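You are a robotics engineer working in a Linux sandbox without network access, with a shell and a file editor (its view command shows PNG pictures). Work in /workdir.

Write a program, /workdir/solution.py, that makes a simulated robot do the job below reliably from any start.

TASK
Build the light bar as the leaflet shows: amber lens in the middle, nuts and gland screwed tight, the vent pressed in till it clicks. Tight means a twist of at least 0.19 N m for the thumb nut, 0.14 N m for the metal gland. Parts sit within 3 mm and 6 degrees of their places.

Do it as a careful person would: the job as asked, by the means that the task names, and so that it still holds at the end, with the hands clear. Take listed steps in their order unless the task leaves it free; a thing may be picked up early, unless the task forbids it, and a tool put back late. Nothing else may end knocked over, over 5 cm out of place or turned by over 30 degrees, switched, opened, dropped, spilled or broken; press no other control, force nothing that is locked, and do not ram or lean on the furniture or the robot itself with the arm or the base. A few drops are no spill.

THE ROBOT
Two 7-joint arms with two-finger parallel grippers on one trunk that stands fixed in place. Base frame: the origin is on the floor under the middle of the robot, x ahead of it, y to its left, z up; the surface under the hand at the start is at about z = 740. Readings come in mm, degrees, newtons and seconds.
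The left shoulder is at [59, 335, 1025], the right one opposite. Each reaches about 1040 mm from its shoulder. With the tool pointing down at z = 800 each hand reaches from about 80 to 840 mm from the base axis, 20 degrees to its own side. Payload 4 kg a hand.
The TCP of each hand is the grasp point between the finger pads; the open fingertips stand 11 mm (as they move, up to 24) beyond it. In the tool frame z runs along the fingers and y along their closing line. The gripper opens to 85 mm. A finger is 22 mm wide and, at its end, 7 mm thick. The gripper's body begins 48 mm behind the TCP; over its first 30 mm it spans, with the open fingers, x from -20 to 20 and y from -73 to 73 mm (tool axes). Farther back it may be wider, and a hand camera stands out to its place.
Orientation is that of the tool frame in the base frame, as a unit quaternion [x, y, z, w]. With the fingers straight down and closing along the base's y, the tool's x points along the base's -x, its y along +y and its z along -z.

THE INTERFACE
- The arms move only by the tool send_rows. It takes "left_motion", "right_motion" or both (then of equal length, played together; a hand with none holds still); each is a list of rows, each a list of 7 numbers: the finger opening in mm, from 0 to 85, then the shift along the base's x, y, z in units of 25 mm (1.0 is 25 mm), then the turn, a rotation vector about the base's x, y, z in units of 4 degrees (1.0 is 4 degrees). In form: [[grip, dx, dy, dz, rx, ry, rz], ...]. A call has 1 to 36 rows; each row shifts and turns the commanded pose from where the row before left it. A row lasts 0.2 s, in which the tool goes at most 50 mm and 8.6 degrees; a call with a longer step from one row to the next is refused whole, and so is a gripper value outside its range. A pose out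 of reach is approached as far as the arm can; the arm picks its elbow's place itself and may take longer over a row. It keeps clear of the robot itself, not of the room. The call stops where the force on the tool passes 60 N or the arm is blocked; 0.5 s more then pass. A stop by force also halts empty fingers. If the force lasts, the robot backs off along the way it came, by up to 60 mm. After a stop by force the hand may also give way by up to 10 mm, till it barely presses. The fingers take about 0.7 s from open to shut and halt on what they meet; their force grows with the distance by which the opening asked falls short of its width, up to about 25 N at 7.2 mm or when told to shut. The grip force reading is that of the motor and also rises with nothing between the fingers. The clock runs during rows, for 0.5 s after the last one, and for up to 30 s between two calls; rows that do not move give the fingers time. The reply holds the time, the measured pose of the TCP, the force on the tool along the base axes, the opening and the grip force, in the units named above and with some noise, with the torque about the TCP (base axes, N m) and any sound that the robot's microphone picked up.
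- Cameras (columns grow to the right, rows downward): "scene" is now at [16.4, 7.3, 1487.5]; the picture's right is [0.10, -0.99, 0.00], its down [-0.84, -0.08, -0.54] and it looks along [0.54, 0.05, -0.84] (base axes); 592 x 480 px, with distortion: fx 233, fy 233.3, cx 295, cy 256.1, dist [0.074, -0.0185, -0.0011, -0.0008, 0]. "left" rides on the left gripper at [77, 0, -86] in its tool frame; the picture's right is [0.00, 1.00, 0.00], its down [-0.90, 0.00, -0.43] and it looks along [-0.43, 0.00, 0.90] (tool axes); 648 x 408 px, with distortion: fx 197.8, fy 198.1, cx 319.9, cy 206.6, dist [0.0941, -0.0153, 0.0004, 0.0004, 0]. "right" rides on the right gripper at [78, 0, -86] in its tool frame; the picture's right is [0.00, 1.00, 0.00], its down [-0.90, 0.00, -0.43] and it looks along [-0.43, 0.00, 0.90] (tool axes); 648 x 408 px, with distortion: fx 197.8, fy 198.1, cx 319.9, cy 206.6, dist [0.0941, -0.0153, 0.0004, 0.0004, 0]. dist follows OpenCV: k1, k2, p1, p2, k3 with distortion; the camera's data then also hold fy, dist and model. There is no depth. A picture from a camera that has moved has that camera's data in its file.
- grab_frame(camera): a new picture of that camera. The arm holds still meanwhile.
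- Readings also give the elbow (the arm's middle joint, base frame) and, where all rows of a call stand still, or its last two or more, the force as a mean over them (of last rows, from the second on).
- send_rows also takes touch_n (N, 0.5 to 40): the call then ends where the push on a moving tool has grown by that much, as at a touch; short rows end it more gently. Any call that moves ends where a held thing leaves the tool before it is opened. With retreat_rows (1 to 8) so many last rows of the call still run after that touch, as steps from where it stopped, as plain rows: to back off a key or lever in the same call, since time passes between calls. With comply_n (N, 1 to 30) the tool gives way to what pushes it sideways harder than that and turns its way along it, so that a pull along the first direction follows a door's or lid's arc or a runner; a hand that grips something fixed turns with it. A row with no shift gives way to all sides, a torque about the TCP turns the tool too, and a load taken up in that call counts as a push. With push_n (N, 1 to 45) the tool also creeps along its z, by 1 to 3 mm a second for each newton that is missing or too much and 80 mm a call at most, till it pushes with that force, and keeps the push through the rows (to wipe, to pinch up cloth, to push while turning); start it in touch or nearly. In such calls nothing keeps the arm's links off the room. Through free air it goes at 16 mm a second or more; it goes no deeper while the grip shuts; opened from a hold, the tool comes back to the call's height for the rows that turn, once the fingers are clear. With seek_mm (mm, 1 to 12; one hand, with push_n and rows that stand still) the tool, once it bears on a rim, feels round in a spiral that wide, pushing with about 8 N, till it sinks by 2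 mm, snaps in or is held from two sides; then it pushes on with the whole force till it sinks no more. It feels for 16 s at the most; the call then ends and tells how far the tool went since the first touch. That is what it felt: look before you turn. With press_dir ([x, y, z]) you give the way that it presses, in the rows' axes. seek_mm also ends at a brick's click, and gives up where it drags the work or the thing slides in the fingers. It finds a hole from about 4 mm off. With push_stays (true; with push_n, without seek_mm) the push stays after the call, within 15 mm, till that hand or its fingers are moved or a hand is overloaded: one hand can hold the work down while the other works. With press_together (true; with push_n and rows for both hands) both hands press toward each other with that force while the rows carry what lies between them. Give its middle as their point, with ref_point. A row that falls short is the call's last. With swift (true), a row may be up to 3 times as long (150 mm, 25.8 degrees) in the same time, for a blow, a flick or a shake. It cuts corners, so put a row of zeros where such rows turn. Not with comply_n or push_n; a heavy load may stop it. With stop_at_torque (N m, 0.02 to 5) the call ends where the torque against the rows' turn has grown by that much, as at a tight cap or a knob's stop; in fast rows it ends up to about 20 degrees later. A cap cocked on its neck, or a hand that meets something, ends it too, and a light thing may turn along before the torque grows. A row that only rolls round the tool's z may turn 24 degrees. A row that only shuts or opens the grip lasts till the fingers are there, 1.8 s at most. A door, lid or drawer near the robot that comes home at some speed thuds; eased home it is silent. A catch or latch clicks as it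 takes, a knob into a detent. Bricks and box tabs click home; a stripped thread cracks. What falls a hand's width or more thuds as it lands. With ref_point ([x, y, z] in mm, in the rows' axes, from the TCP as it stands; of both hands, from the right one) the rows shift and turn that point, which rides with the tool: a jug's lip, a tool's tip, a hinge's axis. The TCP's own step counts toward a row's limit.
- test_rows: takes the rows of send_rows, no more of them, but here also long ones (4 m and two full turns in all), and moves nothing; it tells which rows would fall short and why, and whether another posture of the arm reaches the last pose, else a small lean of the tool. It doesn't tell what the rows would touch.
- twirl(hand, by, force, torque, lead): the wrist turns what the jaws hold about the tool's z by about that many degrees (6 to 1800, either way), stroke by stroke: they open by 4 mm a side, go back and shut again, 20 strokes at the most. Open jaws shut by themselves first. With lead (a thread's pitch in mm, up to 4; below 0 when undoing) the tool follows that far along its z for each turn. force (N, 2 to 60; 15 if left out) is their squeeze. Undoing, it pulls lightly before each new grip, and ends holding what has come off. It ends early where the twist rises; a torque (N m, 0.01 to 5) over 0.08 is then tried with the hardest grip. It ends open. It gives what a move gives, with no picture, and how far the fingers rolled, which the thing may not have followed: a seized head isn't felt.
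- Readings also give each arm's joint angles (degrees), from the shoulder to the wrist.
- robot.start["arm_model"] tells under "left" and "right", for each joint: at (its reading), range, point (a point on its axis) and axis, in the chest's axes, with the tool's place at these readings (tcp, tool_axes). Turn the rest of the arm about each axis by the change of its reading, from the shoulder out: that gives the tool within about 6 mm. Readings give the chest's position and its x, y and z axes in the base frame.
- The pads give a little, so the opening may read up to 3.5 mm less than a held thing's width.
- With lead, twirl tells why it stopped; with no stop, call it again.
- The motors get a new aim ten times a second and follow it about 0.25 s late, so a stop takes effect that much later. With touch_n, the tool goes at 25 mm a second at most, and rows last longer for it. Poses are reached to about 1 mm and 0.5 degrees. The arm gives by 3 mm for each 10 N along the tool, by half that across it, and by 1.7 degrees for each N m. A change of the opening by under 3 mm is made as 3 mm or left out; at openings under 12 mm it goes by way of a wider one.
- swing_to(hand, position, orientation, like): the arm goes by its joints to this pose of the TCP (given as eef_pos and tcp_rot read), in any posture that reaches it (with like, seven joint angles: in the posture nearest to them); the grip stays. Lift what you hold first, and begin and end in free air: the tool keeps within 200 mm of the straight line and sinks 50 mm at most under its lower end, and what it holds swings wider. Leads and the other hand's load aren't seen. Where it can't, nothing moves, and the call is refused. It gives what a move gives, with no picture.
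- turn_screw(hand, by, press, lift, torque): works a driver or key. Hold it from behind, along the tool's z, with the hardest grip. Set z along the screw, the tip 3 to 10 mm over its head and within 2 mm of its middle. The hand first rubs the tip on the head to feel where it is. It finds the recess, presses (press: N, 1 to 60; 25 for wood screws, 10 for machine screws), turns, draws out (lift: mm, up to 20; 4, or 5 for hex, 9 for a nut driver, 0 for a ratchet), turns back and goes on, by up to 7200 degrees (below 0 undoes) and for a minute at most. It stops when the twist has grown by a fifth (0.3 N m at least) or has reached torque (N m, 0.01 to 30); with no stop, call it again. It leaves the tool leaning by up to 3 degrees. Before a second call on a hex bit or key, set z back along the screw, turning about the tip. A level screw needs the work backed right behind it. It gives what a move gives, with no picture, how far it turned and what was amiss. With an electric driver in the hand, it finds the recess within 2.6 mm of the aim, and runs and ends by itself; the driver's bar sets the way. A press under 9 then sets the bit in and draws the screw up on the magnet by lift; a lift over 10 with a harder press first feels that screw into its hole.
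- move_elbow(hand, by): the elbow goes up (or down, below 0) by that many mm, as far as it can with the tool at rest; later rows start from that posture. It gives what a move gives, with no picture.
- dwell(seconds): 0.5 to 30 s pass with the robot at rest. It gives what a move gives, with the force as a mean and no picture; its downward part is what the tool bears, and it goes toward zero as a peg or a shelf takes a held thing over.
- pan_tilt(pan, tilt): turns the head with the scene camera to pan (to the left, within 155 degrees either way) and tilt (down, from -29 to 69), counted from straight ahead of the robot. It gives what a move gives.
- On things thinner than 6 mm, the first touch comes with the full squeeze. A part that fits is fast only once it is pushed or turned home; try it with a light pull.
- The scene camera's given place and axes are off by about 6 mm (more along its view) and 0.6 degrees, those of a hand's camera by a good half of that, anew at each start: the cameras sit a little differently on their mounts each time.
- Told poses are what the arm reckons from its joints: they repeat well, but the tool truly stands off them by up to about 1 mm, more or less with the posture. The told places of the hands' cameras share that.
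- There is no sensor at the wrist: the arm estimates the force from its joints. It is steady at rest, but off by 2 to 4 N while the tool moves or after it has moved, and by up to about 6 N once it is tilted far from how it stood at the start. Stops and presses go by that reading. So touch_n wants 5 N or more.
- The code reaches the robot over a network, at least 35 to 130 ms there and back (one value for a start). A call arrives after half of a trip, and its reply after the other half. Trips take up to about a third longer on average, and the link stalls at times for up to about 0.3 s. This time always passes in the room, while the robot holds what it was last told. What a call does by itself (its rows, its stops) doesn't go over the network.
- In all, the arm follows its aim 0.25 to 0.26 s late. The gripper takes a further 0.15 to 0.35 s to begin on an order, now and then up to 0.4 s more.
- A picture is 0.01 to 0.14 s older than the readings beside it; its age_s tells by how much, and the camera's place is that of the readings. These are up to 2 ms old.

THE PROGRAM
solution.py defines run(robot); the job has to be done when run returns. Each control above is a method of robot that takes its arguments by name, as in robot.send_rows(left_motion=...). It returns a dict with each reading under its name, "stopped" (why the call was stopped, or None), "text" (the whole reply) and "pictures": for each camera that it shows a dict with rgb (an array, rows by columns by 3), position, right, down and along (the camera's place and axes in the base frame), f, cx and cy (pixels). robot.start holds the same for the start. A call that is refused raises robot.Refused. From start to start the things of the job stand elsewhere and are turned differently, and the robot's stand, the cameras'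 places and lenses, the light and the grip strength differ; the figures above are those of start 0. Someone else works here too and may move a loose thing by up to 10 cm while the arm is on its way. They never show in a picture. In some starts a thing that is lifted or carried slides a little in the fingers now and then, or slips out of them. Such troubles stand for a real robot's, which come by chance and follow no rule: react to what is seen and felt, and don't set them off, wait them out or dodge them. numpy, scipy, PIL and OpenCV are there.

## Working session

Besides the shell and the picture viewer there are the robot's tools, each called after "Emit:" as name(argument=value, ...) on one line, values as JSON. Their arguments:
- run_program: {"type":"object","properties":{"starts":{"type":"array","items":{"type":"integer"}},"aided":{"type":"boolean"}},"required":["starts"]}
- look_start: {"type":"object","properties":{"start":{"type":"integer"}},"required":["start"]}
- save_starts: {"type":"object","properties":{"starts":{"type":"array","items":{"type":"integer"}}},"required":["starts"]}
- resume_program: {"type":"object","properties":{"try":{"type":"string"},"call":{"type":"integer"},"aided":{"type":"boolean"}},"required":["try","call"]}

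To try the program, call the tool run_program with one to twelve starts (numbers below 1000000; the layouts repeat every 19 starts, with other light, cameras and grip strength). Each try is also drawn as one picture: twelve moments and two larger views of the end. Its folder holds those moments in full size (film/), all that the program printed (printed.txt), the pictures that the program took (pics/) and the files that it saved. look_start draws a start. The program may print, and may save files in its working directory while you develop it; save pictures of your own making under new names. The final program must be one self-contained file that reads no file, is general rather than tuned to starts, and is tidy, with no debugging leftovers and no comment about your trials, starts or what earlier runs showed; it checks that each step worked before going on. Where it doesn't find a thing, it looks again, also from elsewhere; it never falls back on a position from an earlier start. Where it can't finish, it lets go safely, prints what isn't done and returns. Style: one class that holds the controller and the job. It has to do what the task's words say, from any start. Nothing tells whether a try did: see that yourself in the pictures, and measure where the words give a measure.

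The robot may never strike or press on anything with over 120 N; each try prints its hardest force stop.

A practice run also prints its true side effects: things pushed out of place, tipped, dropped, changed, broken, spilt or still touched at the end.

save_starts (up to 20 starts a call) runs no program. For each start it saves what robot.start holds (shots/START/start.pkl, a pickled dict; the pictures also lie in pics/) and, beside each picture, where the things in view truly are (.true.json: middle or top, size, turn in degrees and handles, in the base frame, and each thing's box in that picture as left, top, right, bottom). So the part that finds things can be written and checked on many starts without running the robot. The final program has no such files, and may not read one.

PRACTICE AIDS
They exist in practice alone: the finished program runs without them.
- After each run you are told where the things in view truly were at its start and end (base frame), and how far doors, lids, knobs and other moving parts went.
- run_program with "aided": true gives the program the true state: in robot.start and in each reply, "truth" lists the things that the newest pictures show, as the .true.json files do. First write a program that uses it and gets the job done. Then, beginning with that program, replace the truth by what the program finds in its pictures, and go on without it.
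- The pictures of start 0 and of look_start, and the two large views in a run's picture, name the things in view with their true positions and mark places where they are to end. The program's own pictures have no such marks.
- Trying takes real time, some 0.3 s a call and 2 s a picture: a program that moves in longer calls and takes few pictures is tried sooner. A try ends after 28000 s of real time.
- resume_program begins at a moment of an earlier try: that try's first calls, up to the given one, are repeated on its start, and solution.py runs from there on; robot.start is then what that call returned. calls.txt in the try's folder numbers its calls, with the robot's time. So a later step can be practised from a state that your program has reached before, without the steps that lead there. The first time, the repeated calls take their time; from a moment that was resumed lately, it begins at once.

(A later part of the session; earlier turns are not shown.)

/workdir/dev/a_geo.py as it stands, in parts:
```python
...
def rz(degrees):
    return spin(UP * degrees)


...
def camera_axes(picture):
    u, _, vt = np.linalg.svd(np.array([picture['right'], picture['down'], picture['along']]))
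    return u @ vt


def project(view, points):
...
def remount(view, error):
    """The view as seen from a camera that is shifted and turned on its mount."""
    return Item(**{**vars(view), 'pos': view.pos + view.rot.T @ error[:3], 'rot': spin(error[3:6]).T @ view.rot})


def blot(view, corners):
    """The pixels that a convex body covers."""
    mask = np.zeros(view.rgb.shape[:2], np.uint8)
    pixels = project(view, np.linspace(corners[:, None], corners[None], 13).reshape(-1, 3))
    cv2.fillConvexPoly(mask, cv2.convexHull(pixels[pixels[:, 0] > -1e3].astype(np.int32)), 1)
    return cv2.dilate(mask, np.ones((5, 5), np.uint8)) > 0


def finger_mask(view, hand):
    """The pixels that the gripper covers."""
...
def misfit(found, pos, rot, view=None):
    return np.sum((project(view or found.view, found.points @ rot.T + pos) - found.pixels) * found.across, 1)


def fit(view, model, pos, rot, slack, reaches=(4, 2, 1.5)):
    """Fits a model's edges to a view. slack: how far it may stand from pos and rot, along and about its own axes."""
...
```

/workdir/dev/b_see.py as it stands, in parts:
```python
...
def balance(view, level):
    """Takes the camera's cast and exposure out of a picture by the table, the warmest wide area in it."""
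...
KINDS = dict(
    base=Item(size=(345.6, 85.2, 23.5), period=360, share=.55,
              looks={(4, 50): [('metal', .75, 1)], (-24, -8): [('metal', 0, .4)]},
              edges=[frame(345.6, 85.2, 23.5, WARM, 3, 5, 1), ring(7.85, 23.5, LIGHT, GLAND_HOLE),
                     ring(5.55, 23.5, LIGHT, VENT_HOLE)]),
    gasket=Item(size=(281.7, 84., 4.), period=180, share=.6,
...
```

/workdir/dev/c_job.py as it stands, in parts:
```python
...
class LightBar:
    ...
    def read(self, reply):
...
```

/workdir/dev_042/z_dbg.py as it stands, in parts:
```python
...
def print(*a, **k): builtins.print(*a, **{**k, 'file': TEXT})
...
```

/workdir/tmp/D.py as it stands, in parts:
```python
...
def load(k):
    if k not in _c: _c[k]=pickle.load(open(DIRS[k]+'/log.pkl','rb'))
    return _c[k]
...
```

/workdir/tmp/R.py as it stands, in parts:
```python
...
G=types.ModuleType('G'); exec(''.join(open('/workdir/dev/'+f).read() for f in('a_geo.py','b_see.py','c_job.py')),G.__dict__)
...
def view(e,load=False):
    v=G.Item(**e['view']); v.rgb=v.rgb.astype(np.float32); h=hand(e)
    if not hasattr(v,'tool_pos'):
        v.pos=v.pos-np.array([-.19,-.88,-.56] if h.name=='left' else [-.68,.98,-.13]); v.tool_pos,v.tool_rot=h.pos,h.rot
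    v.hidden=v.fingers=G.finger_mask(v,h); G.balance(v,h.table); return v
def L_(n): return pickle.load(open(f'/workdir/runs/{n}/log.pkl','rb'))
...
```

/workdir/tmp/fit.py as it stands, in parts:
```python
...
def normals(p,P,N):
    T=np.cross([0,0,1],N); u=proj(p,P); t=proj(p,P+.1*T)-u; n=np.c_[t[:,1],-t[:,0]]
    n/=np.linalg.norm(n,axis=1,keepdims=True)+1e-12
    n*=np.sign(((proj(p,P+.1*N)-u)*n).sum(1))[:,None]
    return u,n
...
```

View /workdir/tmp/a.png

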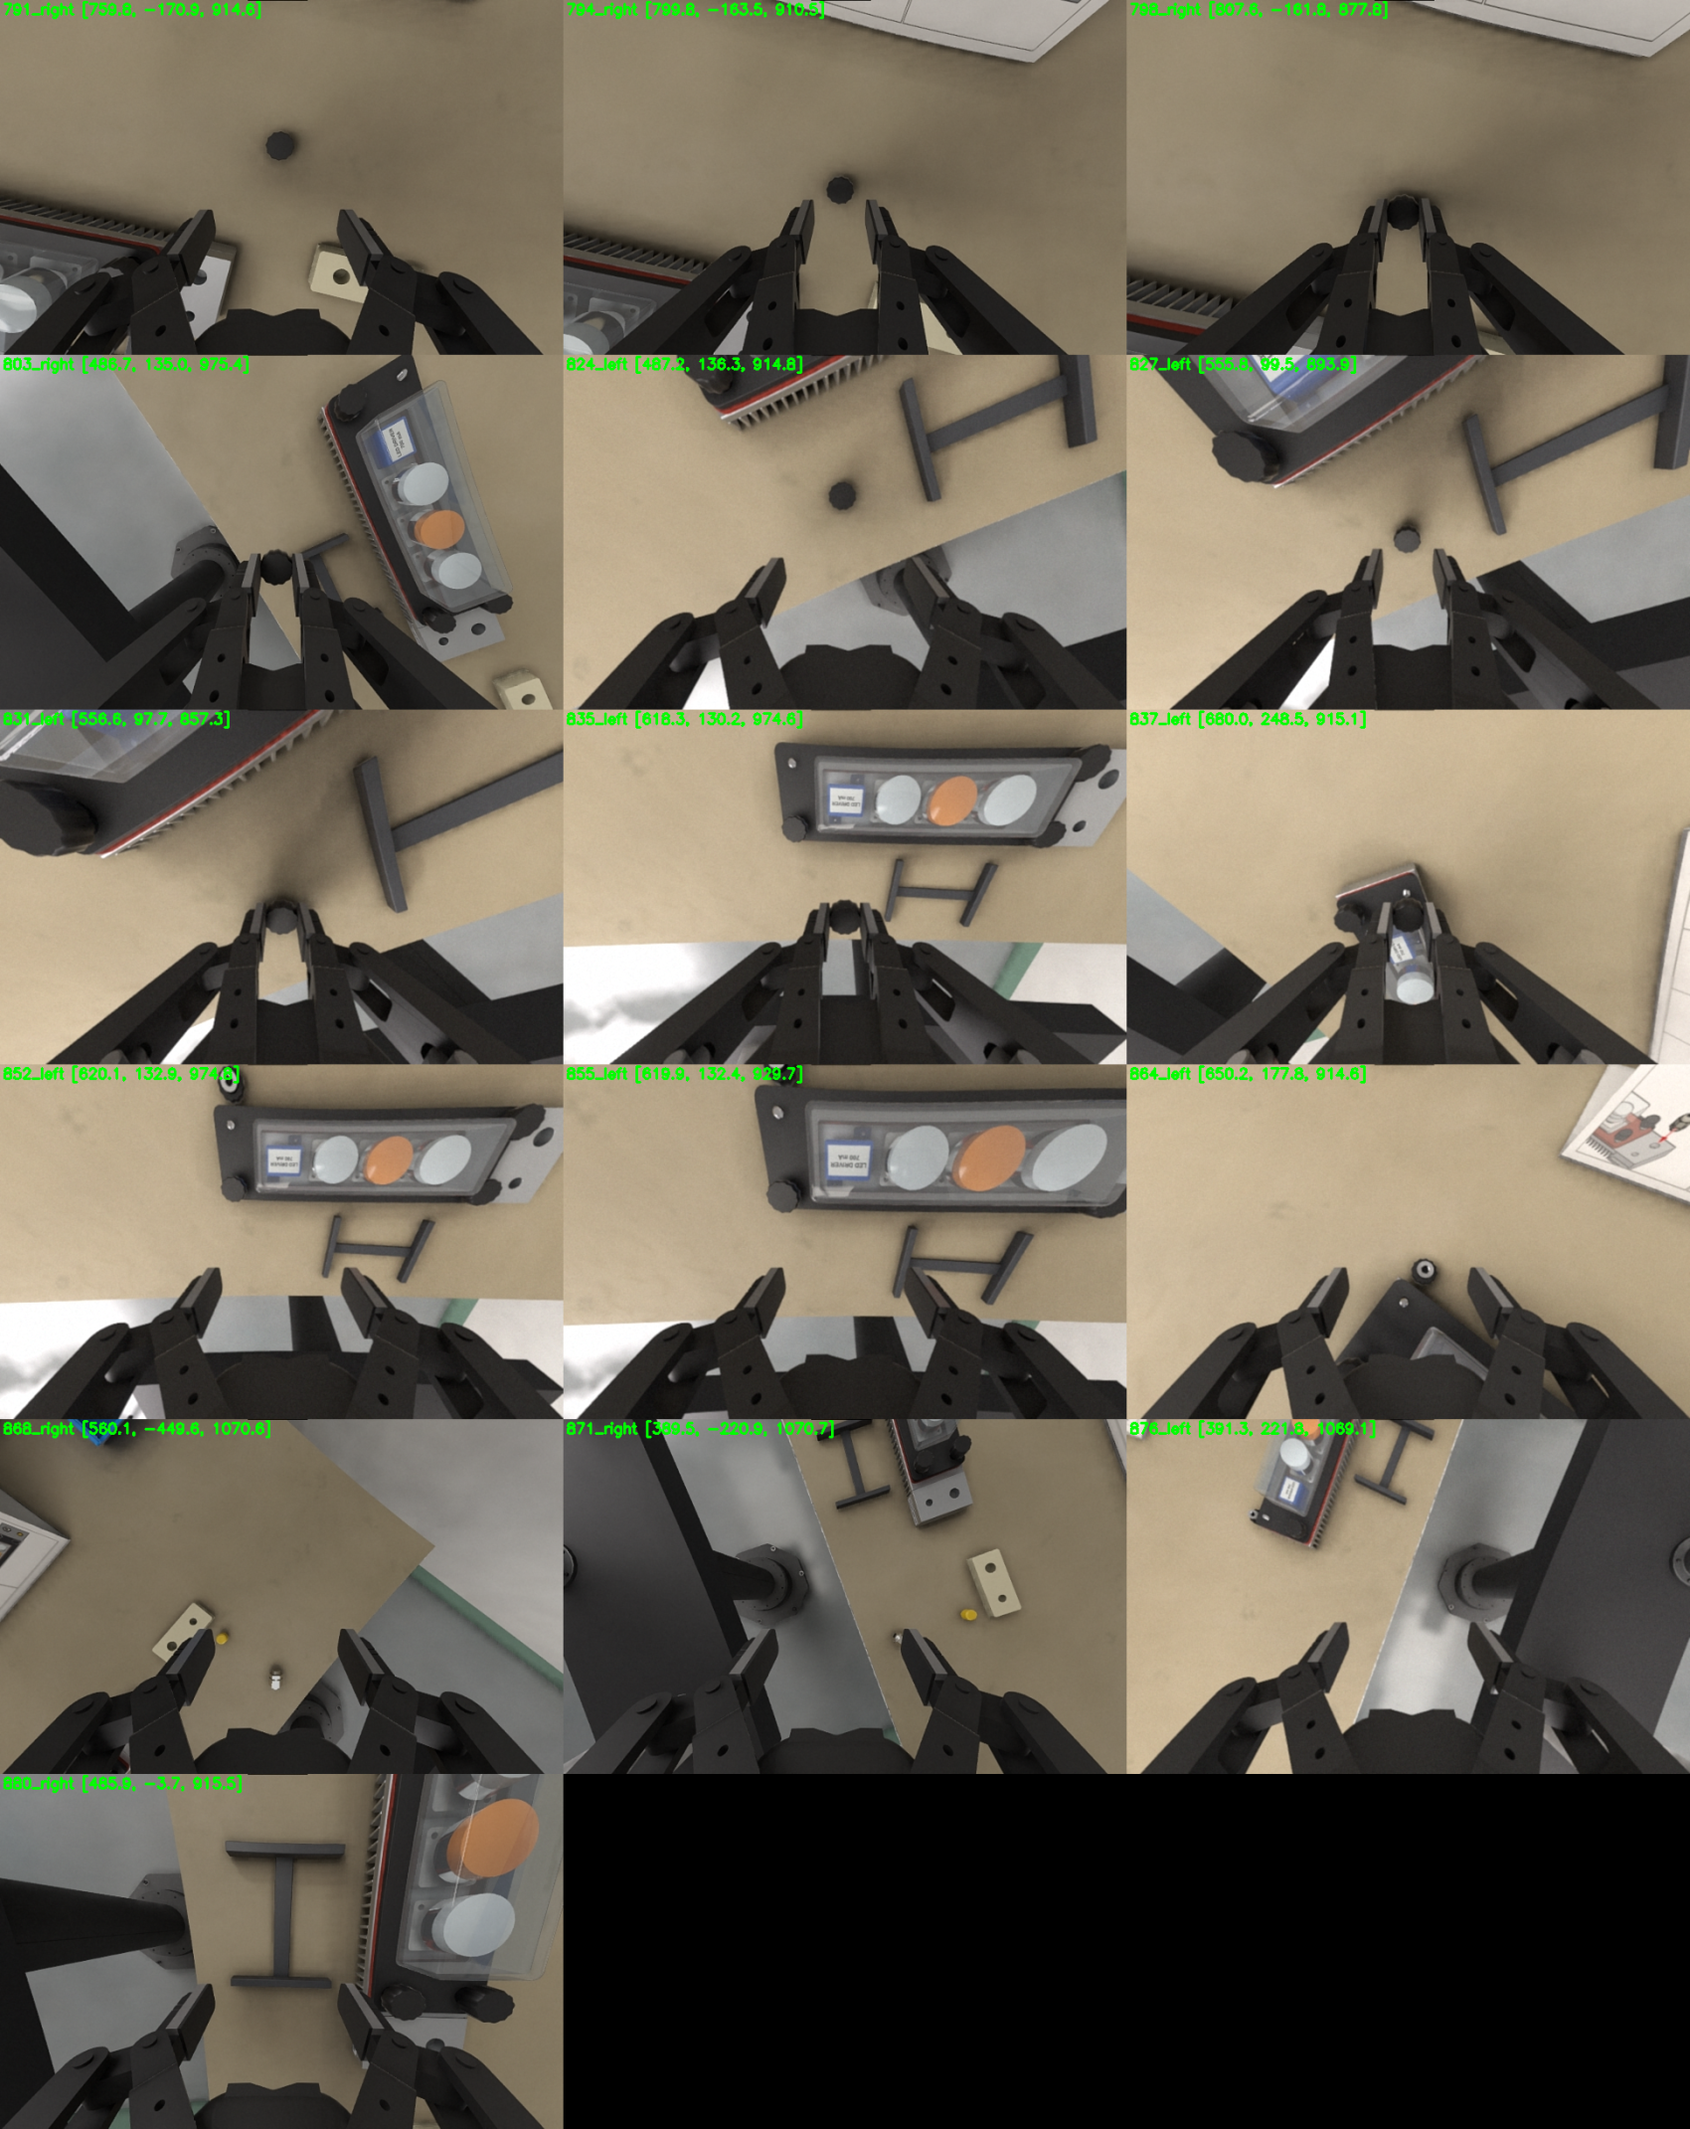

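```bash
cd /workdir && cp solution.py tmp/final_045.py && cat > solution.py <<'E'
import numpy as np
def run(robot):
    def show(tag, r):
        print(tag, r['clock'], r['left_eef_pos'], r['left_tcp_rot'], r['left_force'], r['left_wrist_torque'], r['left_grip_width'], r.get('stopped'), [l for l in r.get('text','').split('\n') if 'heard' in l])
    def truth():
        g = robot.grab_frame(camera='left')
        print('   ', [(t['name'][-4:], t['centre'], t['tilt']) for t in g['truth'] if 'nut' in t['name'] or 'hood' in t['name']])
    show('start', robot.start)
    w = robot.start['left_grip_width']
    show('open', robot.send_rows(left_motion=[[w + 9, 0, 0, 0, 0, 0, 0]]))
    truth()
    for k in range(3):
        show('up', robot.send_rows(left_motion=[[w + 9, 0, 0, 35/75, 0, 0, 0]]))
        truth()
E
```

```text
(no output)
```

Emit:
resume_program(try="045_start100", call=785, aided=true)

```text
start 100: the program ran to its end; ended at 1465 s after 8 calls; force stops 0; side effects: none; picture: runs/046_start100/film.png
truly, at the start (base frame, mm): finned lamp base middle [613.0, 21.0, 759.0], turned -92.0 degrees; potted driver middle [698.0, 276.0, 751.0], turned -107.0 degrees; led module middle [559.0, 346.0, 744.0], turned 169.0 degrees; reflector cup middle [805.0, 274.0, 752.0], turned 1.0 degrees; flood lens middle [562.0, 497.0, 749.0], turned -116.0 degrees; led module middle [458.0, 413.0, 744.0], turned -130.0 degrees; reflector cup middle [546.0, 268.0, 752.0], turned 89.0 degrees; amber lens middle [727.0, 444.0, 749.0], turned 13.0 degrees; led module middle [898.0, 194.0, 744.0], turned -158.0 degrees; reflector cup middle [457.0, 180.0, 752.0], turned 104.0 degrees; flood lens middle [633.0, 247.0, 749.0], turned -85.0 degrees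; lamp gasket middle [494.0, -4.0, 754.0], turned -94.0 degrees; lamp hood middle [727.0, 26.0, 761.0], turned -93.0 degrees; thumb nut middle [763.0, -172.0, 749.0], turned 158.0 degrees; thumb nut middle [446.0, -227.0, 749.0], turned -25.0 degrees; thumb nut middle [755.0, -253.0, 749.0], turned -62.0 degrees
truly, at the end (base frame, mm): finned lamp base middle [612.0, 24.0, 759.0], turned -92.0 degrees; potted driver middle [615.0, 129.0, 775.0], turned 88.0 degrees; led module middle [613.0, 34.0, 768.0], turned 88.0 degrees; reflector cup middle [613.0, 34.0, 778.0], turned -78.0 degrees; flood lens middle [615.0, 81.0, 794.0], turned 139.0 degrees; led module middle [615.0, 81.0, 768.0], turned 88.0 degrees; amber lens middle [613.0, 34.0, 794.0], turned -95.0 degrees; led module middle [611.0, -13.0, 768.0], turned 88.0 degrees; reflector cup middle [615.0, 81.0, 778.0], turned 29.0 degrees; flood lens middle [611.0, -13.0, 794.0], turned -117.0 degrees; lamp gasket middle [613.0, 56.0, 766.0], turned -92.0 degrees; lamp hood middle [614.0, 55.0, 789.0], turned -92.0 degrees; thumb nut middle [678.0, 178.0, 749.0], turned -101.0 degrees; thumb nut middle [637.0, -70.0, 782.0], turned 68.0 degrees; thumb nut middle [581.0, -69.0, 782.0], turned 22.0 degrees; thumb nut middle [589.0, 181.0, 782.0], turned -162.0 degrees
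start 1460.0 [650.0, 178.2, 813.9] [0.832, 0.554, 0.001, 0.001] [-2.7, -0.2, 4.7] [0.31, 0.08, -0.01] 23.9 None []
open 1461.7 [650.0, 178.2, 813.9] [0.832, 0.554, 0.001, 0.001] [-1.0, -0.8, -0.1] [0.28, -0.02, -0.01] 33.2 None []
    [('hood', [614.0, 55.0, 789.0], 0), (' nut', [651.0, 177.0, 787.0], 15), (' nut', [637.0, -70.0, 782.0], 0), (' nut', [581.0, -69.0, 782.0], 0)]
up 1462.7 [649.6, 178.6, 822.8] [0.832, 0.554, 0.001, 0.001] [-1.5, -0.7, -0.5] [0.13, -0.08, -0.08] 33.2 None []
    [('hood', [614.0, 55.0, 789.0], 0), (' nut', [678.0, 178.0, 749.0], 180), (' nut', [637.0, -70.0, 782.0], 0), (' nut', [581.0, -69.0, 782.0], 0)]
up 1463.7 [649.9, 178.5, 833.9] [0.832, 0.554, 0.001, 0.001] [-0.9, -0.4, -2.1] [0.25, 0.03, 0.04] 33.2 None []
    [('hood', [614.0, 55.0, 789.0], 0), (' nut', [678.0, 178.0, 749.0], 180), (' nut', [637.0, -70.0, 782.0], 0), (' nut', [581.0, -69.0, 782.0], 0)]
up 1464.7 [649.7, 178.5, 845.9] [0.832, 0.554, 0.002, 0.002] [-1.1, -0.3, -2.3] [0.2, 0.16, -0.05] 33.2 None []
    [('hood', [614.0, 55.0, 789.0], 0), (' nut', [678.0, 178.0, 749.0], 180), (' nut', [637.0, -70.0, 782.0], 0), (' nut', [581.0, -69.0, 782.0], 0)]
```

```bash
cd /workdir && cp tmp/final_045.py solution.py && ls runs/045_start100/pics/*.png | sed 's/.*\///;s/.png//' | sort -n | head -30 | tr '\n' ' '; cat > tmp/P.py <<'E'
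from R import *
import json
from PIL import Image
def pic(run,name,mount=np.zeros(6),width=85,table=740,load=None):
    p=f'/workdir/runs/{run}/pics/{name}'; j=json.load(open(p+'.json')); rgb=np.array(Image.open(p+'.png').convert('RGB'))
    axes=G.camera_axes(j)
    T=np.array([[0,1,0],[-.9,0,-.43],[-.43,0,.9]]); T/=np.linalg.norm(T,axis=1,keepdims=True)
    rot=axes.T@T; pos=np.array(j['position'])-rot@G.CAMERA_AT
    v=G.remount(G.Item(rgb=rgb.astype(np.float32),pos=np.array(j['position']),rot=axes,tool_pos=pos,tool_rot=rot,**{k:j[k] for k in('f','fy','cx','cy','dist')}),mount)
    v.hidden=v.fingers=G.finger_mask(v,G.Item(pos=pos,rot=rot,width=width))
    if load: v.hidden=v.hidden|G.blot(v,pos+(np.array([[x,y,z] for x in(-16,16) for y in(-16,16) for z in(32,0)]))@rot.T)
    G.balance(v,table); return v
def calib(run,names,g):
    fits=[]
    for n in names:
        v=pic(run,n); s=fits[-1] if fits else g
        fits.append(G.fit(v,G.KINDS['gasket'].edges,s.pos,G.rz(s.yaw),(20,20,10,1,1,10),(14,7,3,1.5)))
    def errors(x):
        return np.concatenate([G.misfit(e,x[6:9],G.rz(x[9]),G.remount(e.view,x))+x[10] for f in fits for e in f.found]+[x[:6]/[10,10,10,1,1,1]])
    return G.least_squares(errors,np.r_[np.zeros(6),fits[0].pos,fits[0].yaw,0],loss='cauchy',f_scale=.5).x
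def base_edges(cover='hood'):
    edges=G.KINDS['base'].edges
    plate,outline,free=edges[0],G.KINDS[cover].edges[0],edges[0].points[:,0]>115
    return [G.Item(**{**vars(plate),'points':plate.points[free],'normals':plate.normals[free]}),*edges[1:],G.Item(**{**vars(outline),'points':outline.points+(G.COVER,0,G.PLATE+4*(cover=='hood'))})]
def draw(v,f,edges,z=3):
    im=cv2.resize(np.clip(v.rgb[...,::-1]*1.2,0,255).astype(np.uint8),None,fx=z,fy=z,interpolation=cv2.INTER_CUBIC)
    for e in edges:
        for p in G.project(v,e.points@f.rot.T+f.pos): cv2.circle(im,tuple(np.int32((p+.5)*z)),1,(0,255,0),-1)
    for e in f.found:
        for p in e.pixels: cv2.circle(im,tuple(np.int32((p+.5)*z)),1,(0,0,255),-1)
    return im
E
```

```text
000_left 000_right 000_scene 007_left 012_right 017_left 021_left 025_left 028_left 032_left 035_left 039_left 042_left 048_right 051_right 055_right 058_right 062_right 065_right 069_right 072_right 077_left 081_left 086_right 090_right 094_right 098_right 102_right 105_right 110_left 
```

```bash
cd /workdir/tmp && cat > t1.py <<'E'
from P import *
run='045_start100'
x=calib(run,[f'{n:03d}_left' for n in(17,21,25,28,32,35,39,42)],G.Item(pos=np.array([494,-4,752.]),yaw=86.))
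print(x)
v=pic(run,'835_left',x[:6],24,x[8]-12,True); E=base_edges()
for d in [(0,0,0),(1,0,0),(2,0,0),(3,0,0),(-2,0,0),(0,2,0),(0,0,.5),(0,0,-.5),(0,0,1),(0,0,-1)]:
    f=G.fit(v,E,np.array([612+d[0],24+d[1],x[8]-12]),G.rz(-92+d[2]),(6,6,.3,0,0,3),(6,3,1.5))
    print(d,f.pos,round(f.yaw,2),round(f.share,2),f.hits,f.pos+f.rot@[-156.05,28,0])
f=G.fit(v,E,np.array([612,24,x[8]-12]),G.rz(-92),(6,6,.3,0,0,3),(6,3,1.5))
cv2.imwrite('a.png',draw(v,f,E)[:620,600:])
E
python3 t1.py
```

```text
[ -1.97   4.25  -2.7   -0.     0.01   0.08 495.17  -4.05 752.05  86.21  -0.02]
(0, 0, 0) [615.64  23.23 740.62] -92.49 0.89 207 [650.4  177.91 740.61]
(1, 0, 0) [615.64  23.23 740.62] -92.49 0.89 207 [650.4  177.91 740.61]
(2, 0, 0) [615.64  23.23 740.62] -92.49 0.88 206 [650.4  177.91 740.61]
(3, 0, 0) [615.64  23.23 740.62] -92.49 0.89 207 [650.4  177.91 740.61]
(-2, 0, 0) [615.64  23.23 740.62] -92.49 0.88 206 [650.4  177.91 740.62]
(0, 2, 0) [615.64  23.23 740.62] -92.49 0.89 207 [650.4  177.92 740.62]
(0, 0, 0.5) [615.64  23.23 740.62] -92.49 0.89 207 [650.4  177.91 740.61]
(0, 0, -0.5) [615.64  23.23 740.62] -92.49 0.88 206 [650.4  177.91 740.61]
(0, 0, 1) [615.64  23.23 740.62] -92.49 0.88 206 [650.4  177.91 740.61]
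(0, 0, -1) [615.64  23.23 740.62] -92.49 0.89 207 [650.4  177.91 740.62]
```

View /workdir/tmp/a.png

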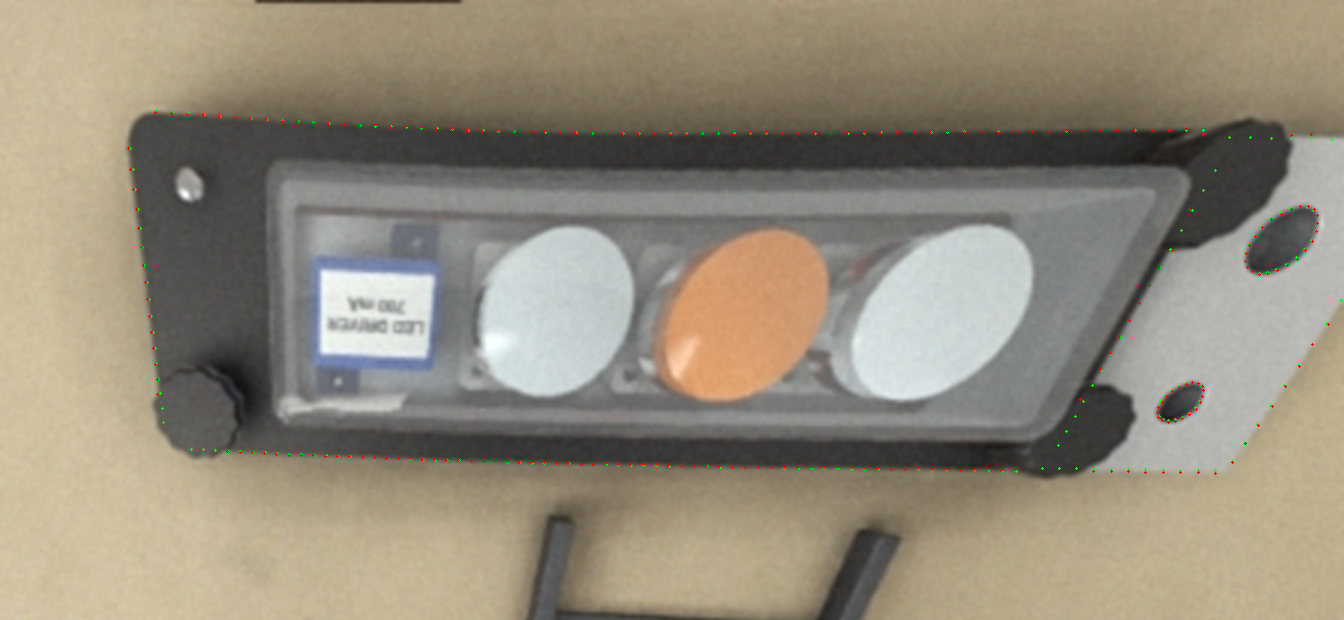

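```bash
cd /workdir/tmp && cat > t1.py <<'E'
from P import *
run='045_start100'
xl=calib(run,[f'{n:03d}_left' for n in(17,21,25,28,32,35,39,42)],G.Item(pos=np.array([494,-4,752.]),yaw=86.))
xr=calib(run,[f'{n:03d}_right' for n in(48,51,55,58,62,65,69,72)],G.Item(pos=np.array([494,-4,752.]),yaw=86.))
print(xl,xr)
E=base_edges()
for n,w in [('743_right',24),('761_right',85),('776_right',85),('803_right',24),('824_left',85),('835_left',24),('837_left',24),('852_left',85),('855_left',85)]:
    x=xl if 'left' in n else xr
    v=pic(run,n,x[:6],w,x[8]-12,w<30); j=json.load(open(f'/workdir/runs/{run}/pics/{n}.json'))
    f=G.fit(v,E,np.array([612,24,x[8]-12]),G.rz(-92),(6,6,.3,0,0,3),(6,3,1.5))
    print(n,j['age_s'],v.pos,f.pos,round(f.yaw,2),round(f.share,2),f.hits,f.pos+f.rot@[-156.05,28,0])
E
python3 t1.py
```

```text
[ -1.97   4.25  -2.7   -0.     0.01   0.08 495.17  -4.05 752.05  86.21  -0.02] [  2.98   0.22   1.48  -0.07  -0.39   0.02 492.06  -5.7  751.25  86.12  -0.02]
743_right 0.026 [610.57 -45.09 974.28] [612.34  21.72 739.62] -92.54 0.97 235 [647.24 176.37 739.62]
761_right 0.032 [609.07 -47.29 973.47] [612.55  21.45 739.62] -92.42 0.94 226 [647.1  176.19 739.62]
776_right 0.025 [608.26 -46.08 974.26] [612.16  21.42 739.6 ] -92.6 0.96 232 [647.22 176.04 739.6 ]
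803_right 0.021 [489.06 133.11 974.  ] [612.31  21.78 739.23] -92.43 0.87 119 [646.91 176.5  739.23]
824_left 0.04 [484.67 139.62 918.23] [612.02  24.29 740.05] -92.62 0.5 4 [647.13 178.9  740.05]
835_left 0.048 [615.64 132.18 978.87] [615.64  23.23 740.62] -92.49 0.89 207 [650.4  177.91 740.61]
837_left 0.04 [677.15 246.82 919.38] [609.84  24.05 740.06] -91.17 0.29 2 [641.02 179.49 740.06]
852_left 0.03 [617.42 134.89 979.05] [614.58  24.02 740.61] -91.87 0.88 205 [647.67 179.07 740.61]
855_left 0.05 [617.22 134.39 933.95] [614.76  24.73 739.99] -91.8 0.85 132 [647.64 179.82 740.  ]
```

```bash
cd /workdir && python3 - <<'E'
import re,glob,collections,numpy as np
H=collections.defaultdict(list); N=collections.defaultdict(list)
for d in sorted(glob.glob('runs/03[69]_*')+glob.glob('runs/042_*')):
    try: t=open(d+'/dev.txt').read()
    except: continue
    for s in t.split('STEP ')[1:]:
        kind=s.split()[0]
        for p in s.split(' drop ')[2::2]:
            drop=float(p.split()[0])
            seats=re.findall(r'seat \((.*?)\) (\S+) err \[(.*?)\] \[(.*?)\] (\S+)',p)
            if not seats: continue
            H[kind].append((float(seats[-1][1]),drop)); 
            if len(seats)>1: N[kind].append((d[5:],[(a[0],a[1]) for a in seats]))
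for k,v in H.items():
    v=np.array(v); print(k,len(v),'height pct',np.percentile(v[:,0],[0,2,10,50,90,98,100]).round(1),'with drop',v[v[:,1]>0].tolist(),'nudged',len(N[k]))
for k in N:
    for n in N[k]: print(k,n)
E
```

```text
driver 36 height pct [-0.6 -0.5 -0.4 -0.1  0.1  0.2  0.3] with drop [[0.0, 3.0], [-0.2, 5.0], [0.1, 2.5], [-0.5, 3.5], [-0.2, 3.0]] nudged 0
module 113 height pct [-0.4 -0.4 -0.2  0.   0.5  8.9  9.2] with drop [[0.7, 3.5], [0.0, 2.0], [-0.3, 2.0], [0.7, 1.5]] nudged 9
cup 103 height pct [-0.8 -0.6 -0.5 -0.2  0.2  0.4  0.5] with drop [] nudged 7
flood 65 height pct [-3.1 -2.3 -1.8 -1.4 -1.  -1.  -1. ] with drop [[-3.1, 1.5], [-2.5, 1.5], [-1.0, 2.5]] nudged 0
amber 33 height pct [-2.  -2.  -1.8 -1.4 -1.  -0.7 -0.6] with drop [[-1.4, 1.5], [-2.0, 5.5], [-0.6, 1.5]] nudged 1
gasket 32 height pct [2.2 2.8 4.4 7.5 7.8 8.  8.1] with drop [[4.0, 3.0], [2.2, 5.0], [4.1, 3.0], [3.1, 3.0]] nudged 0
hood 31 height pct [-0.4 -0.3 -0.3  0.   0.3  0.5  0.7] with drop [] nudged 0
nut 126 height pct [-0.8 -0.8 -0.6 -0.2  0.4  1.1  2.2] with drop [[-0.7, 1.5], [-0.4, 3.5], [-0.4, 3.5], [-0.6, 1.5]] nudged 0
gland 32 height pct [-3.3 -1.7 -0.5 -0.2  0.1  0.8  1.7] with drop [] nudged 0
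vent 30 height pct [0.2 0.4 0.7 1.  1.3 1.4 1.4] with drop [] nudged 1
cup ('036_start10', [('0, 0', '5.1'), ('1.3, 0', '6.7'), ('-1.3, 0', '-0.5')])
cup ('036_start10', [('0, 0', '5.2'), ('1.3, 0', '5.5'), ('-1.3, 0', '-0.3')])
cup ('036_start14', [('0, 0', '5.1'), ('1.3, 0', '-0.3')])
cup ('036_start5', [('0, 0', '5.1'), ('1.3, 0', '6.2'), ('-1.3, 0', '-0.8')])
cup ('036_start8', [('0, 0', '5.5'), ('1.3, 0', '6.1'), ('-1.3, 0', '0.2')])
cup ('039_start17', [('0, 0', '6.6'), ('1.3, 0', '6.9'), ('-1.3, 0', '0.2')])
cup ('039_start9', [('0, 0', '5.3'), ('1.3, 0', '5.5'), ('-1.3, 0', '-0.1')])
amber ('036_start10', [('0, 0', '-inf'), ('1.3, 0', '-2.0')])
vent ('036_start9', [('0, 0', '5.9'), ('1.3, 0', '6.7'), ('-1.3, 0', '1.0')])
module ('039_start17', [('0, 0', '4.0'), ('1.3, 0', '5.7'), ('-1.3, 0', '-0.2')])
module ('039_start18', [('0, 0', '3.9'), ('1.3, 0', '5.7'), ('-1.3, 0', '-0.3')])
module ('039_start2', [('0, 0', '5.0'), ('1.3, 0', '4.8')])
module ('039_start2', [('0, 0', '9.1'), ('1.3, 0', '9.0'), ('-1.3, 0', '8.9'), ('0, 1.3', '8.8'), ('0, -1.3', '9.1'), ('2.6, 0', '9.1'), ('-2.6, 0', '9.0'), ('1.5, 1.5', '8.8'), ('-1.5, -1.5', '8.9'), ('1.5, -1.5', '9.1'), ('-1.5, 1.5', '8.9')])
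module ('039_start2', [('0, 0', '8.0'), ('1.3, 0', '8.1'), ('-1.3, 0', '8.2'), ('0, 1.3', '7.9'), ('0, -1.3', '8.1'), ('2.6, 0', '8.0'), ('-2.6, 0', '8.0'), ('1.5, 1.5', '8.0'), ('-1.5, -1.5', '8.2'), ('1.5, -1.5', '8.0'), ('-1.5, 1.5', '7.8')])
module ('039_start2', [('0, 0', '8.6'), ('1.3, 0', '8.7'), ('-1.3, 0', '8.9'), ('0, 1.3', '8.5'), ('0, -1.3', '8.7'), ('2.6, 0', '8.5'), ('-2.6, 0', '8.7'), ('1.5, 1.5', '8.7'), ('-1.5, -1.5', '8.5'), ('1.5, -1.5', '8.6'), ('-1.5, 1.5', '8.7')])
module ('039_start2', [('0, 0', '8.9'), ('1.3, 0', '8.7'), ('-1.3, 0', '8.7'), ('0, 1.3', '8.8'), ('0, -1.3', '8.7'), ('2.6, 0', '8.6'), ('-2.6, 0', '8.7'), ('1.5, 1.5', '8.7'), ('-1.5, -1.5', '8.6'), ('1.5, -1.5', '8.5'), ('-1.5, 1.5', '8.8')])
module ('039_start2', [('0, 0', '9.1'), ('1.3, 0', '9.1'), ('-1.3, 0', '9.0'), ('0, 1.3', '9.2'), ('0, -1.3', '9.0'), ('2.6, 0', '9.2'), ('-2.6, 0', '8.9'), ('1.5, 1.5', '9.1'), ('-1.5, -1.5', '9.0'), ('1.5, -1.5', '9.1'), ('-1.5, 1.5', '9.0')])
module ('039_start2', [('0, 0', '9.2'), ('1.3, 0', '9.0'), ('-1.3, 0', '9.4'), ('0, 1.3', '9.3'), ('0, -1.3', '9.4'), ('2.6, 0', '9.2'), ('-2.6, 0', '9.2'), ('1.5, 1.5', '9.1'), ('-1.5, -1.5', '9.4'), ('1.5, -1.5', '9.1'), ('-1.5, 1.5', '9.2')])
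```

```bash
cd /workdir && python3 - <<'E'
import re,glob,collections,numpy as np
for d in sorted(glob.glob('runs/03[69]_*')+glob.glob('runs/042_*')):
    try: t=open(d+'/dev.txt').read()
    except: continue
    for s in t.split('STEP ')[1:]:
        kind=s.split()[0]
        if kind not in('nut','gland'): continue
        seats=re.findall(r'seat \((.*?)\) (\S+) err \[(.*?)\] \[(.*?)\] (\S+)',s)
        if any(float(a[1])>.55 for a in seats) or len(seats)>1:
            print(d[5:],s.split('\n')[0],[a[1:] for a in seats],re.findall(r'confirm (\[.*)',s),re.findall(r'base (\w+ \[.*?\] \S+)',s)[:2])
E
grep -n -B14 -A3 "nut is not in its place" runs/042_start91/dev.txt | cut -c1-220
```

```text
036_start12 nut [ 93.65 -28.  ] 1125 [('0.8', '0.9 0.2 0.8', '-0.2  0.1  0.1', '8.7')] ['[0.8 0.1] 0.74 change 0.71'] ['right [517.6  52.3 739.5] -90.07', 'right [517.5  52.2 739.7] -90.25']
036_start12 gland [146.7  20.1] 1586 [('1.7', ' 0.8 -0.   1.7', '-0.2 -0.1 -0.1', '4.6'), ('-0.1', '-0.6  0.2 -0.1', '-0.1 -0.2  0.2', '6.5')] ['[-0.2 -0.2] 0.2 change 0.47', '[-0.5 -0.3] 1.0 change 1.0'] ['right [517.8  52.2 739.4] -90.32', 'right [520.4  51.2 739.6] -89.35']
036_start3 nut [-156.05   28.  ] 1328 [('0.8', '1.3 0.3 0.8', '-0.1 -0.1 -0.2', '7.6')] ['[0.7 0.3] 0.82 change 0.61'] ['right [628.6 -91.8 740.1] -84.21', 'right [628.5 -91.4 740. ] -84.11']
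036_start5 nut [-156.05   28.  ] 1371 [('1.1', ' 0.6 -0.4  1.1', '-0.4  0.3  0.1', '6.5')] ['[ 0.7 -0.4] 0.77 change 0.57'] ['left [614.4  21.6 740.6] -91.88', 'left [614.   21.4 740.5] -91.91']
039_start1 nut [-156.05  -28.  ] 964 [('0.7', '0.  0.1 0.7', ' 0.2 -0.1  0.2', '3.1'), ('-0.3', '-0.1  0.  -0.3', '-0.1 -0.2  0.3', '5.3')] ['[-0.4 -0.4] 0.33', '[ 1.  -0.6] 0.14', '[0.3 0.2] 0.95'] ['right [ 515.5 -126.4  740.5] -86.77', 'right [ 514.4 -127.9  740.5] -86.06']
039_start12 nut [-156.05  -28.  ] 922 [('1.1', ' 0.2 -0.7  1.1', '-0.3 -0.2 -0. ', '6.3')] ['[ 0.1 -0.1] 0.91'] ['right [516.8  51.4 740.6] -90.05', 'right [517.1  51.6 740.4] -90.21']
039_start17 nut [ 93.65 -28.  ] 1170 [('0.7', '-0.1  0.2  0.7', ' 0.1 -0.2 -0. ', '6.1')] ['[ 0.2 -0.1] 0.83'] ['right [613.7 -20.5 739.6] -86.58', 'right [612.8 -20.4 739.6] -86.75']
042_start61 nut [-156.05  -28.  ] 920 [('0.7', '0.8 0.8 0.7', '0.2 0.  0. ', '8.7')] ['[0.3 0.7] 0.86'] ['right [574.9  -2.8 740.1] -90.64', 'right [574.8  -2.6 740.2] -90.71']
042_start68 nut [-156.05   28.  ] 1312 [('0.8', ' 0.2 -0.3  0.8', '-0.1 -0.5  0.3', '4.5')] ['[ 0.1 -0.1] 0.77'] ['right [511.6  41.7 740. ] -88.26', 'right [512.   40.8 740. ] -88.37']
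042_start91 nut [93.65 28.  ] 714 [('2.2', '-1.2  0.2  2.2', ' 0.4 -0.4 -0.3', '5.8'), ('1.9', '-0.1  0.1  1.9', ' 0.1 -0.6  0.2', '5.6')] ['[ 0.1 -0.3] 0.26', '[-0.3  0.3] 0.26', '[-1.1 -0.2] 0.65'] ['right [ 571.3 -135.7  742. ] -96.05', 'right [ 570.7 -138.5  741.8] -96.1']
117-   drop 0.0   [98 place] drop 0.0
118-   seat (0, 0) -0.2 err [ 0.1  0.1 -0.2] [-0.1 -0.4  0. ] 3.2
119-   [99 shows]   confirm [-0.   0.7] 1.0
120-STEP nut [93.65 28.  ] 714
121-   [100 inspect]   inspect right nut [ 385. -369.  742.] ['nut', 'nut', 'nut', 'lying nut', 'lying nut'] [('nut', 382.0, -371.0, 742.1, 0.0, 0.97), ('nut', 458.3, -313.7, 742.1, -0.0, 0.95)]
122-   grasp right 0 z [ 0.  0. -1.] True 2.8
123-   [101 take:hover]   hover [ 1.4  1.5 -0. ] -0.0 1.0
124-   took nut err [0.3 1.1 0.4] width 24.8
125-   [102 take:held]   [103 locate]   base right [ 571.3 -135.7  742. ] -96.05 0.93 212
126-   drop 0.0   [104 place] drop 0.0
127-   seat (0, 0) 2.2 err [-1.2  0.2  2.2] [ 0.4 -0.4 -0.3] 5.8
128-   [105 shows]   confirm [ 0.1 -0.3] 0.26
129-   [106 shows]   confirm [-0.3  0.3] 0.26
130-   took nut err [ 0.3  0.9 -0.3] width 24.4
131:   [107 take:held]Setback: the nut is not in its place
132-   [108 set_aside]   aside [ 440. -488.  742.] 330.0 -30
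133-   set down at [ 0.1 -0.6 -0.3]
134-   [109 inspect]   inspect right nut [ 440. -488.  742.] ['nut', 'lying nut'] [('nut', 439.2, -489.2, 742.1, 0.0, 1.0)]
```

```bash
cd /workdir && cat > solution.py <<'E'
import numpy as np
def run(robot):
    def show(tag, r):
        print(tag, r['left_eef_pos'], r['left_force'], r['left_wrist_torque'], r['left_grip_width'], r.get('stopped'), end='')
    def truth():
        g = robot.grab_frame(camera='left')
        print('   ', [(t['name'][-4:], t['centre'], t['tilt']) for t in g['truth'] if ('nut' in t['name'] and t['centre'][1] > 100) or 'base' in t['name']])
    show('start', robot.start); truth()
    for k in range(11):
        show('dn', robot.send_rows(left_motion=[[14, 0, 0, -1.5/25, 0, 0, 0]] + 2 * [[14, 0, 0, 0, 0, 0, 0]]))
        truth()
E
```

```text
(no output)
```

Emit:
resume_program(try="045_start100", call=776, aided=true)

```text
start 100: the program ran to its end; ended at 1464 s after 23 calls; force stops 0; side effects: lb nut0 is still touched; picture: runs/047_start100/film.png
truly, at the start (base frame, mm): finned lamp base middle [613.0, 21.0, 759.0], turned -92.0 degrees; potted driver middle [698.0, 276.0, 751.0], turned -107.0 degrees; led module middle [559.0, 346.0, 744.0], turned 169.0 degrees; reflector cup middle [805.0, 274.0, 752.0], turned 1.0 degrees; flood lens middle [562.0, 497.0, 749.0], turned -116.0 degrees; led module middle [458.0, 413.0, 744.0], turned -130.0 degrees; reflector cup middle [546.0, 268.0, 752.0], turned 89.0 degrees; amber lens middle [727.0, 444.0, 749.0], turned 13.0 degrees; led module middle [898.0, 194.0, 744.0], turned -158.0 degrees; reflector cup middle [457.0, 180.0, 752.0], turned 104.0 degrees; flood lens middle [633.0, 247.0, 749.0], turned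 -85.0 degrees; lamp gasket middle [494.0, -4.0, 754.0], turned -94.0 degrees; lamp hood middle [727.0, 26.0, 761.0], turned -93.0 degrees; thumb nut middle [763.0, -172.0, 749.0], turned 158.0 degrees; thumb nut middle [446.0, -227.0, 749.0], turned -25.0 degrees; thumb nut middle [755.0, -253.0, 749.0], turned -62.0 degrees
truly, at the end (base frame, mm): finned lamp base middle [614.0, 23.0, 759.0], turned -93.0 degrees; potted driver middle [619.0, 127.0, 775.0], turned 87.0 degrees; led module middle [614.0, 33.0, 768.0], turned 88.0 degrees; flood lens middle [616.0, 80.0, 794.0], turned 138.0 degrees; led module middle [616.0, 80.0, 768.0], turned 87.0 degrees; amber lens middle [614.0, 33.0, 794.0], turned -94.0 degrees; led module middle [612.0, -14.0, 768.0], turned 87.0 degrees; reflector cup middle [616.0, 80.0, 778.0], turned 29.0 degrees; flood lens middle [612.0, -14.0, 794.0], turned -117.0 degrees; lamp gasket middle [615.0, 55.0, 766.0], turned -92.0 degrees; lamp hood middle [616.0, 54.0, 789.0], turned -93.0 degrees; thumb nut middle [649.0, 178.0, 787.0], turned -67.0 degrees; thumb nut middle [637.0, -72.0, 782.0], turned 67.0 degrees; thumb nut middle [581.0, -69.0, 782.0], turned 21.0 degrees; thumb nut middle [593.0, 181.0, 782.0], turned -163.0 degrees; metal gland middle [468.0, -332.0, 752.0], turned -53.0 degrees
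start [649.6, 178.2, 824.9] [0.9, 0.2, -1.0] [0.2, 0.29, 0.03] 23.9 None    [('base', [613.0, 24.0, 759.0], 0), (' nut', [649.0, 178.0, 800.0], 1)]
dn [649.6, 178.3, 822.9] [0.6, 0.0, -0.7] [0.26, 0.28, 0.01] 23.9 None    [('base', [613.0, 24.0, 759.0], 0), (' nut', [649.0, 178.0, 798.0], 1)]
dn [649.7, 178.2, 822.0] [1.1, 0.0, -1.2] [0.2, 0.36, -0.06] 23.9 None    [('base', [613.0, 24.0, 759.0], 0), (' nut', [649.0, 178.0, 797.0], 1)]
dn [649.9, 178.1, 819.5] [1.2, -0.6, -0.7] [0.34, 0.34, 0.15] 23.9 None    [('base', [613.0, 24.0, 759.0], 0), (' nut', [649.0, 178.0, 795.0], 1)]
dn [649.8, 178.2, 818.8] [1.0, -0.7, -0.6] [0.09, 0.35, 0.1] 23.9 None    [('base', [613.0, 24.0, 759.0], 0), (' nut', [649.0, 178.0, 794.0], 1)]
dn [649.8, 178.3, 816.9] [-0.3, -0.1, -0.7] [0.17, 0.02, 0.01] 23.9 None    [('base', [613.0, 24.0, 759.0], 0), (' nut', [649.0, 178.0, 792.0], 1)]
dn [649.8, 178.3, 815.8] [0.0, -0.9, -0.8] [0.26, 0.2, -0.02] 23.9 None    [('base', [613.0, 24.0, 759.0], 0), (' nut', [649.0, 178.0, 791.0], 1)]
dn [649.5, 178.8, 812.6] [-1.7, 0.1, -3.2] [0.27, 0.1, 0.05] 23.9 None    [('base', [614.0, 23.0, 759.0], 0), (' nut', [649.0, 178.0, 787.0], 0)]
dn [650.2, 178.4, 813.2] [-0.7, -0.4, -1.0] [0.37, 0.02, -0.11] 23.9 None    [('base', [614.0, 23.0, 759.0], 0), (' nut', [649.0, 178.0, 788.0], 0)]
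dn [650.2, 178.4, 812.8] [-0.6, -0.5, 1.0] [0.31, 0.03, -0.07] 23.9 None    [('base', [614.0, 23.0, 759.0], 0), (' nut', [649.0, 178.0, 787.0], 0)]
dn [650.2, 178.4, 812.8] [-2.0, -0.2, 4.6] [0.3, 0.04, -0.07] 23.9 None    [('base', [614.0, 23.0, 759.0], 0), (' nut', [649.0, 178.0, 787.0], 0)]
dn [650.3, 178.4, 812.7] [-2.6, 0.1, 6.1] [0.3, 0.05, -0.07] 23.9 None    [('base', [614.0, 23.0, 759.0], 0), (' nut', [649.0, 178.0, 787.0], 0)]
```

```bash
cd /workdir && cp tmp/final_045.py solution.py && cd tmp && cat > t2.py <<'E'
from R import *
ims=[]
for n in ['042_start57','042_start91','039_start1']:
    L=L_(n)
    for i,e in enumerate(L):
        if e['tag']=='place' and e['kind'] in('nut','gland'):
            v=view(e); b,yaw=e['base']; foot=b+G.rz(yaw)@e['step']
            c=G.project(v,(foot+G.UP*6)[None])[0]
            x,y=int(c[0]),int(c[1])
            im=np.clip(v.rgb[y-25:y+55,x-35:x+35,::-1]*1.3,0,255).astype(np.uint8)
            im=cv2.resize(im,None,fx=4,fy=4,interpolation=cv2.INTER_CUBIC)
            cv2.circle(im,(int((c[0]-x+35.5)*4),int((c[1]-y+25.5)*4)),2,(0,0,255),-1)
            cv2.putText(im,f"{n[-4:]} {i}",(3,12),0,.5,(0,255,0),1); ims.append(im)
ims=ims[:18]
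while len(ims)%6: ims.append(0*ims[0])
cv2.imwrite('a.png',np.vstack([np.hstack(ims[j:j+6]) for j in range(0,len(ims),6)]))
E
python3 t2.py
```

```text
(no output)
```

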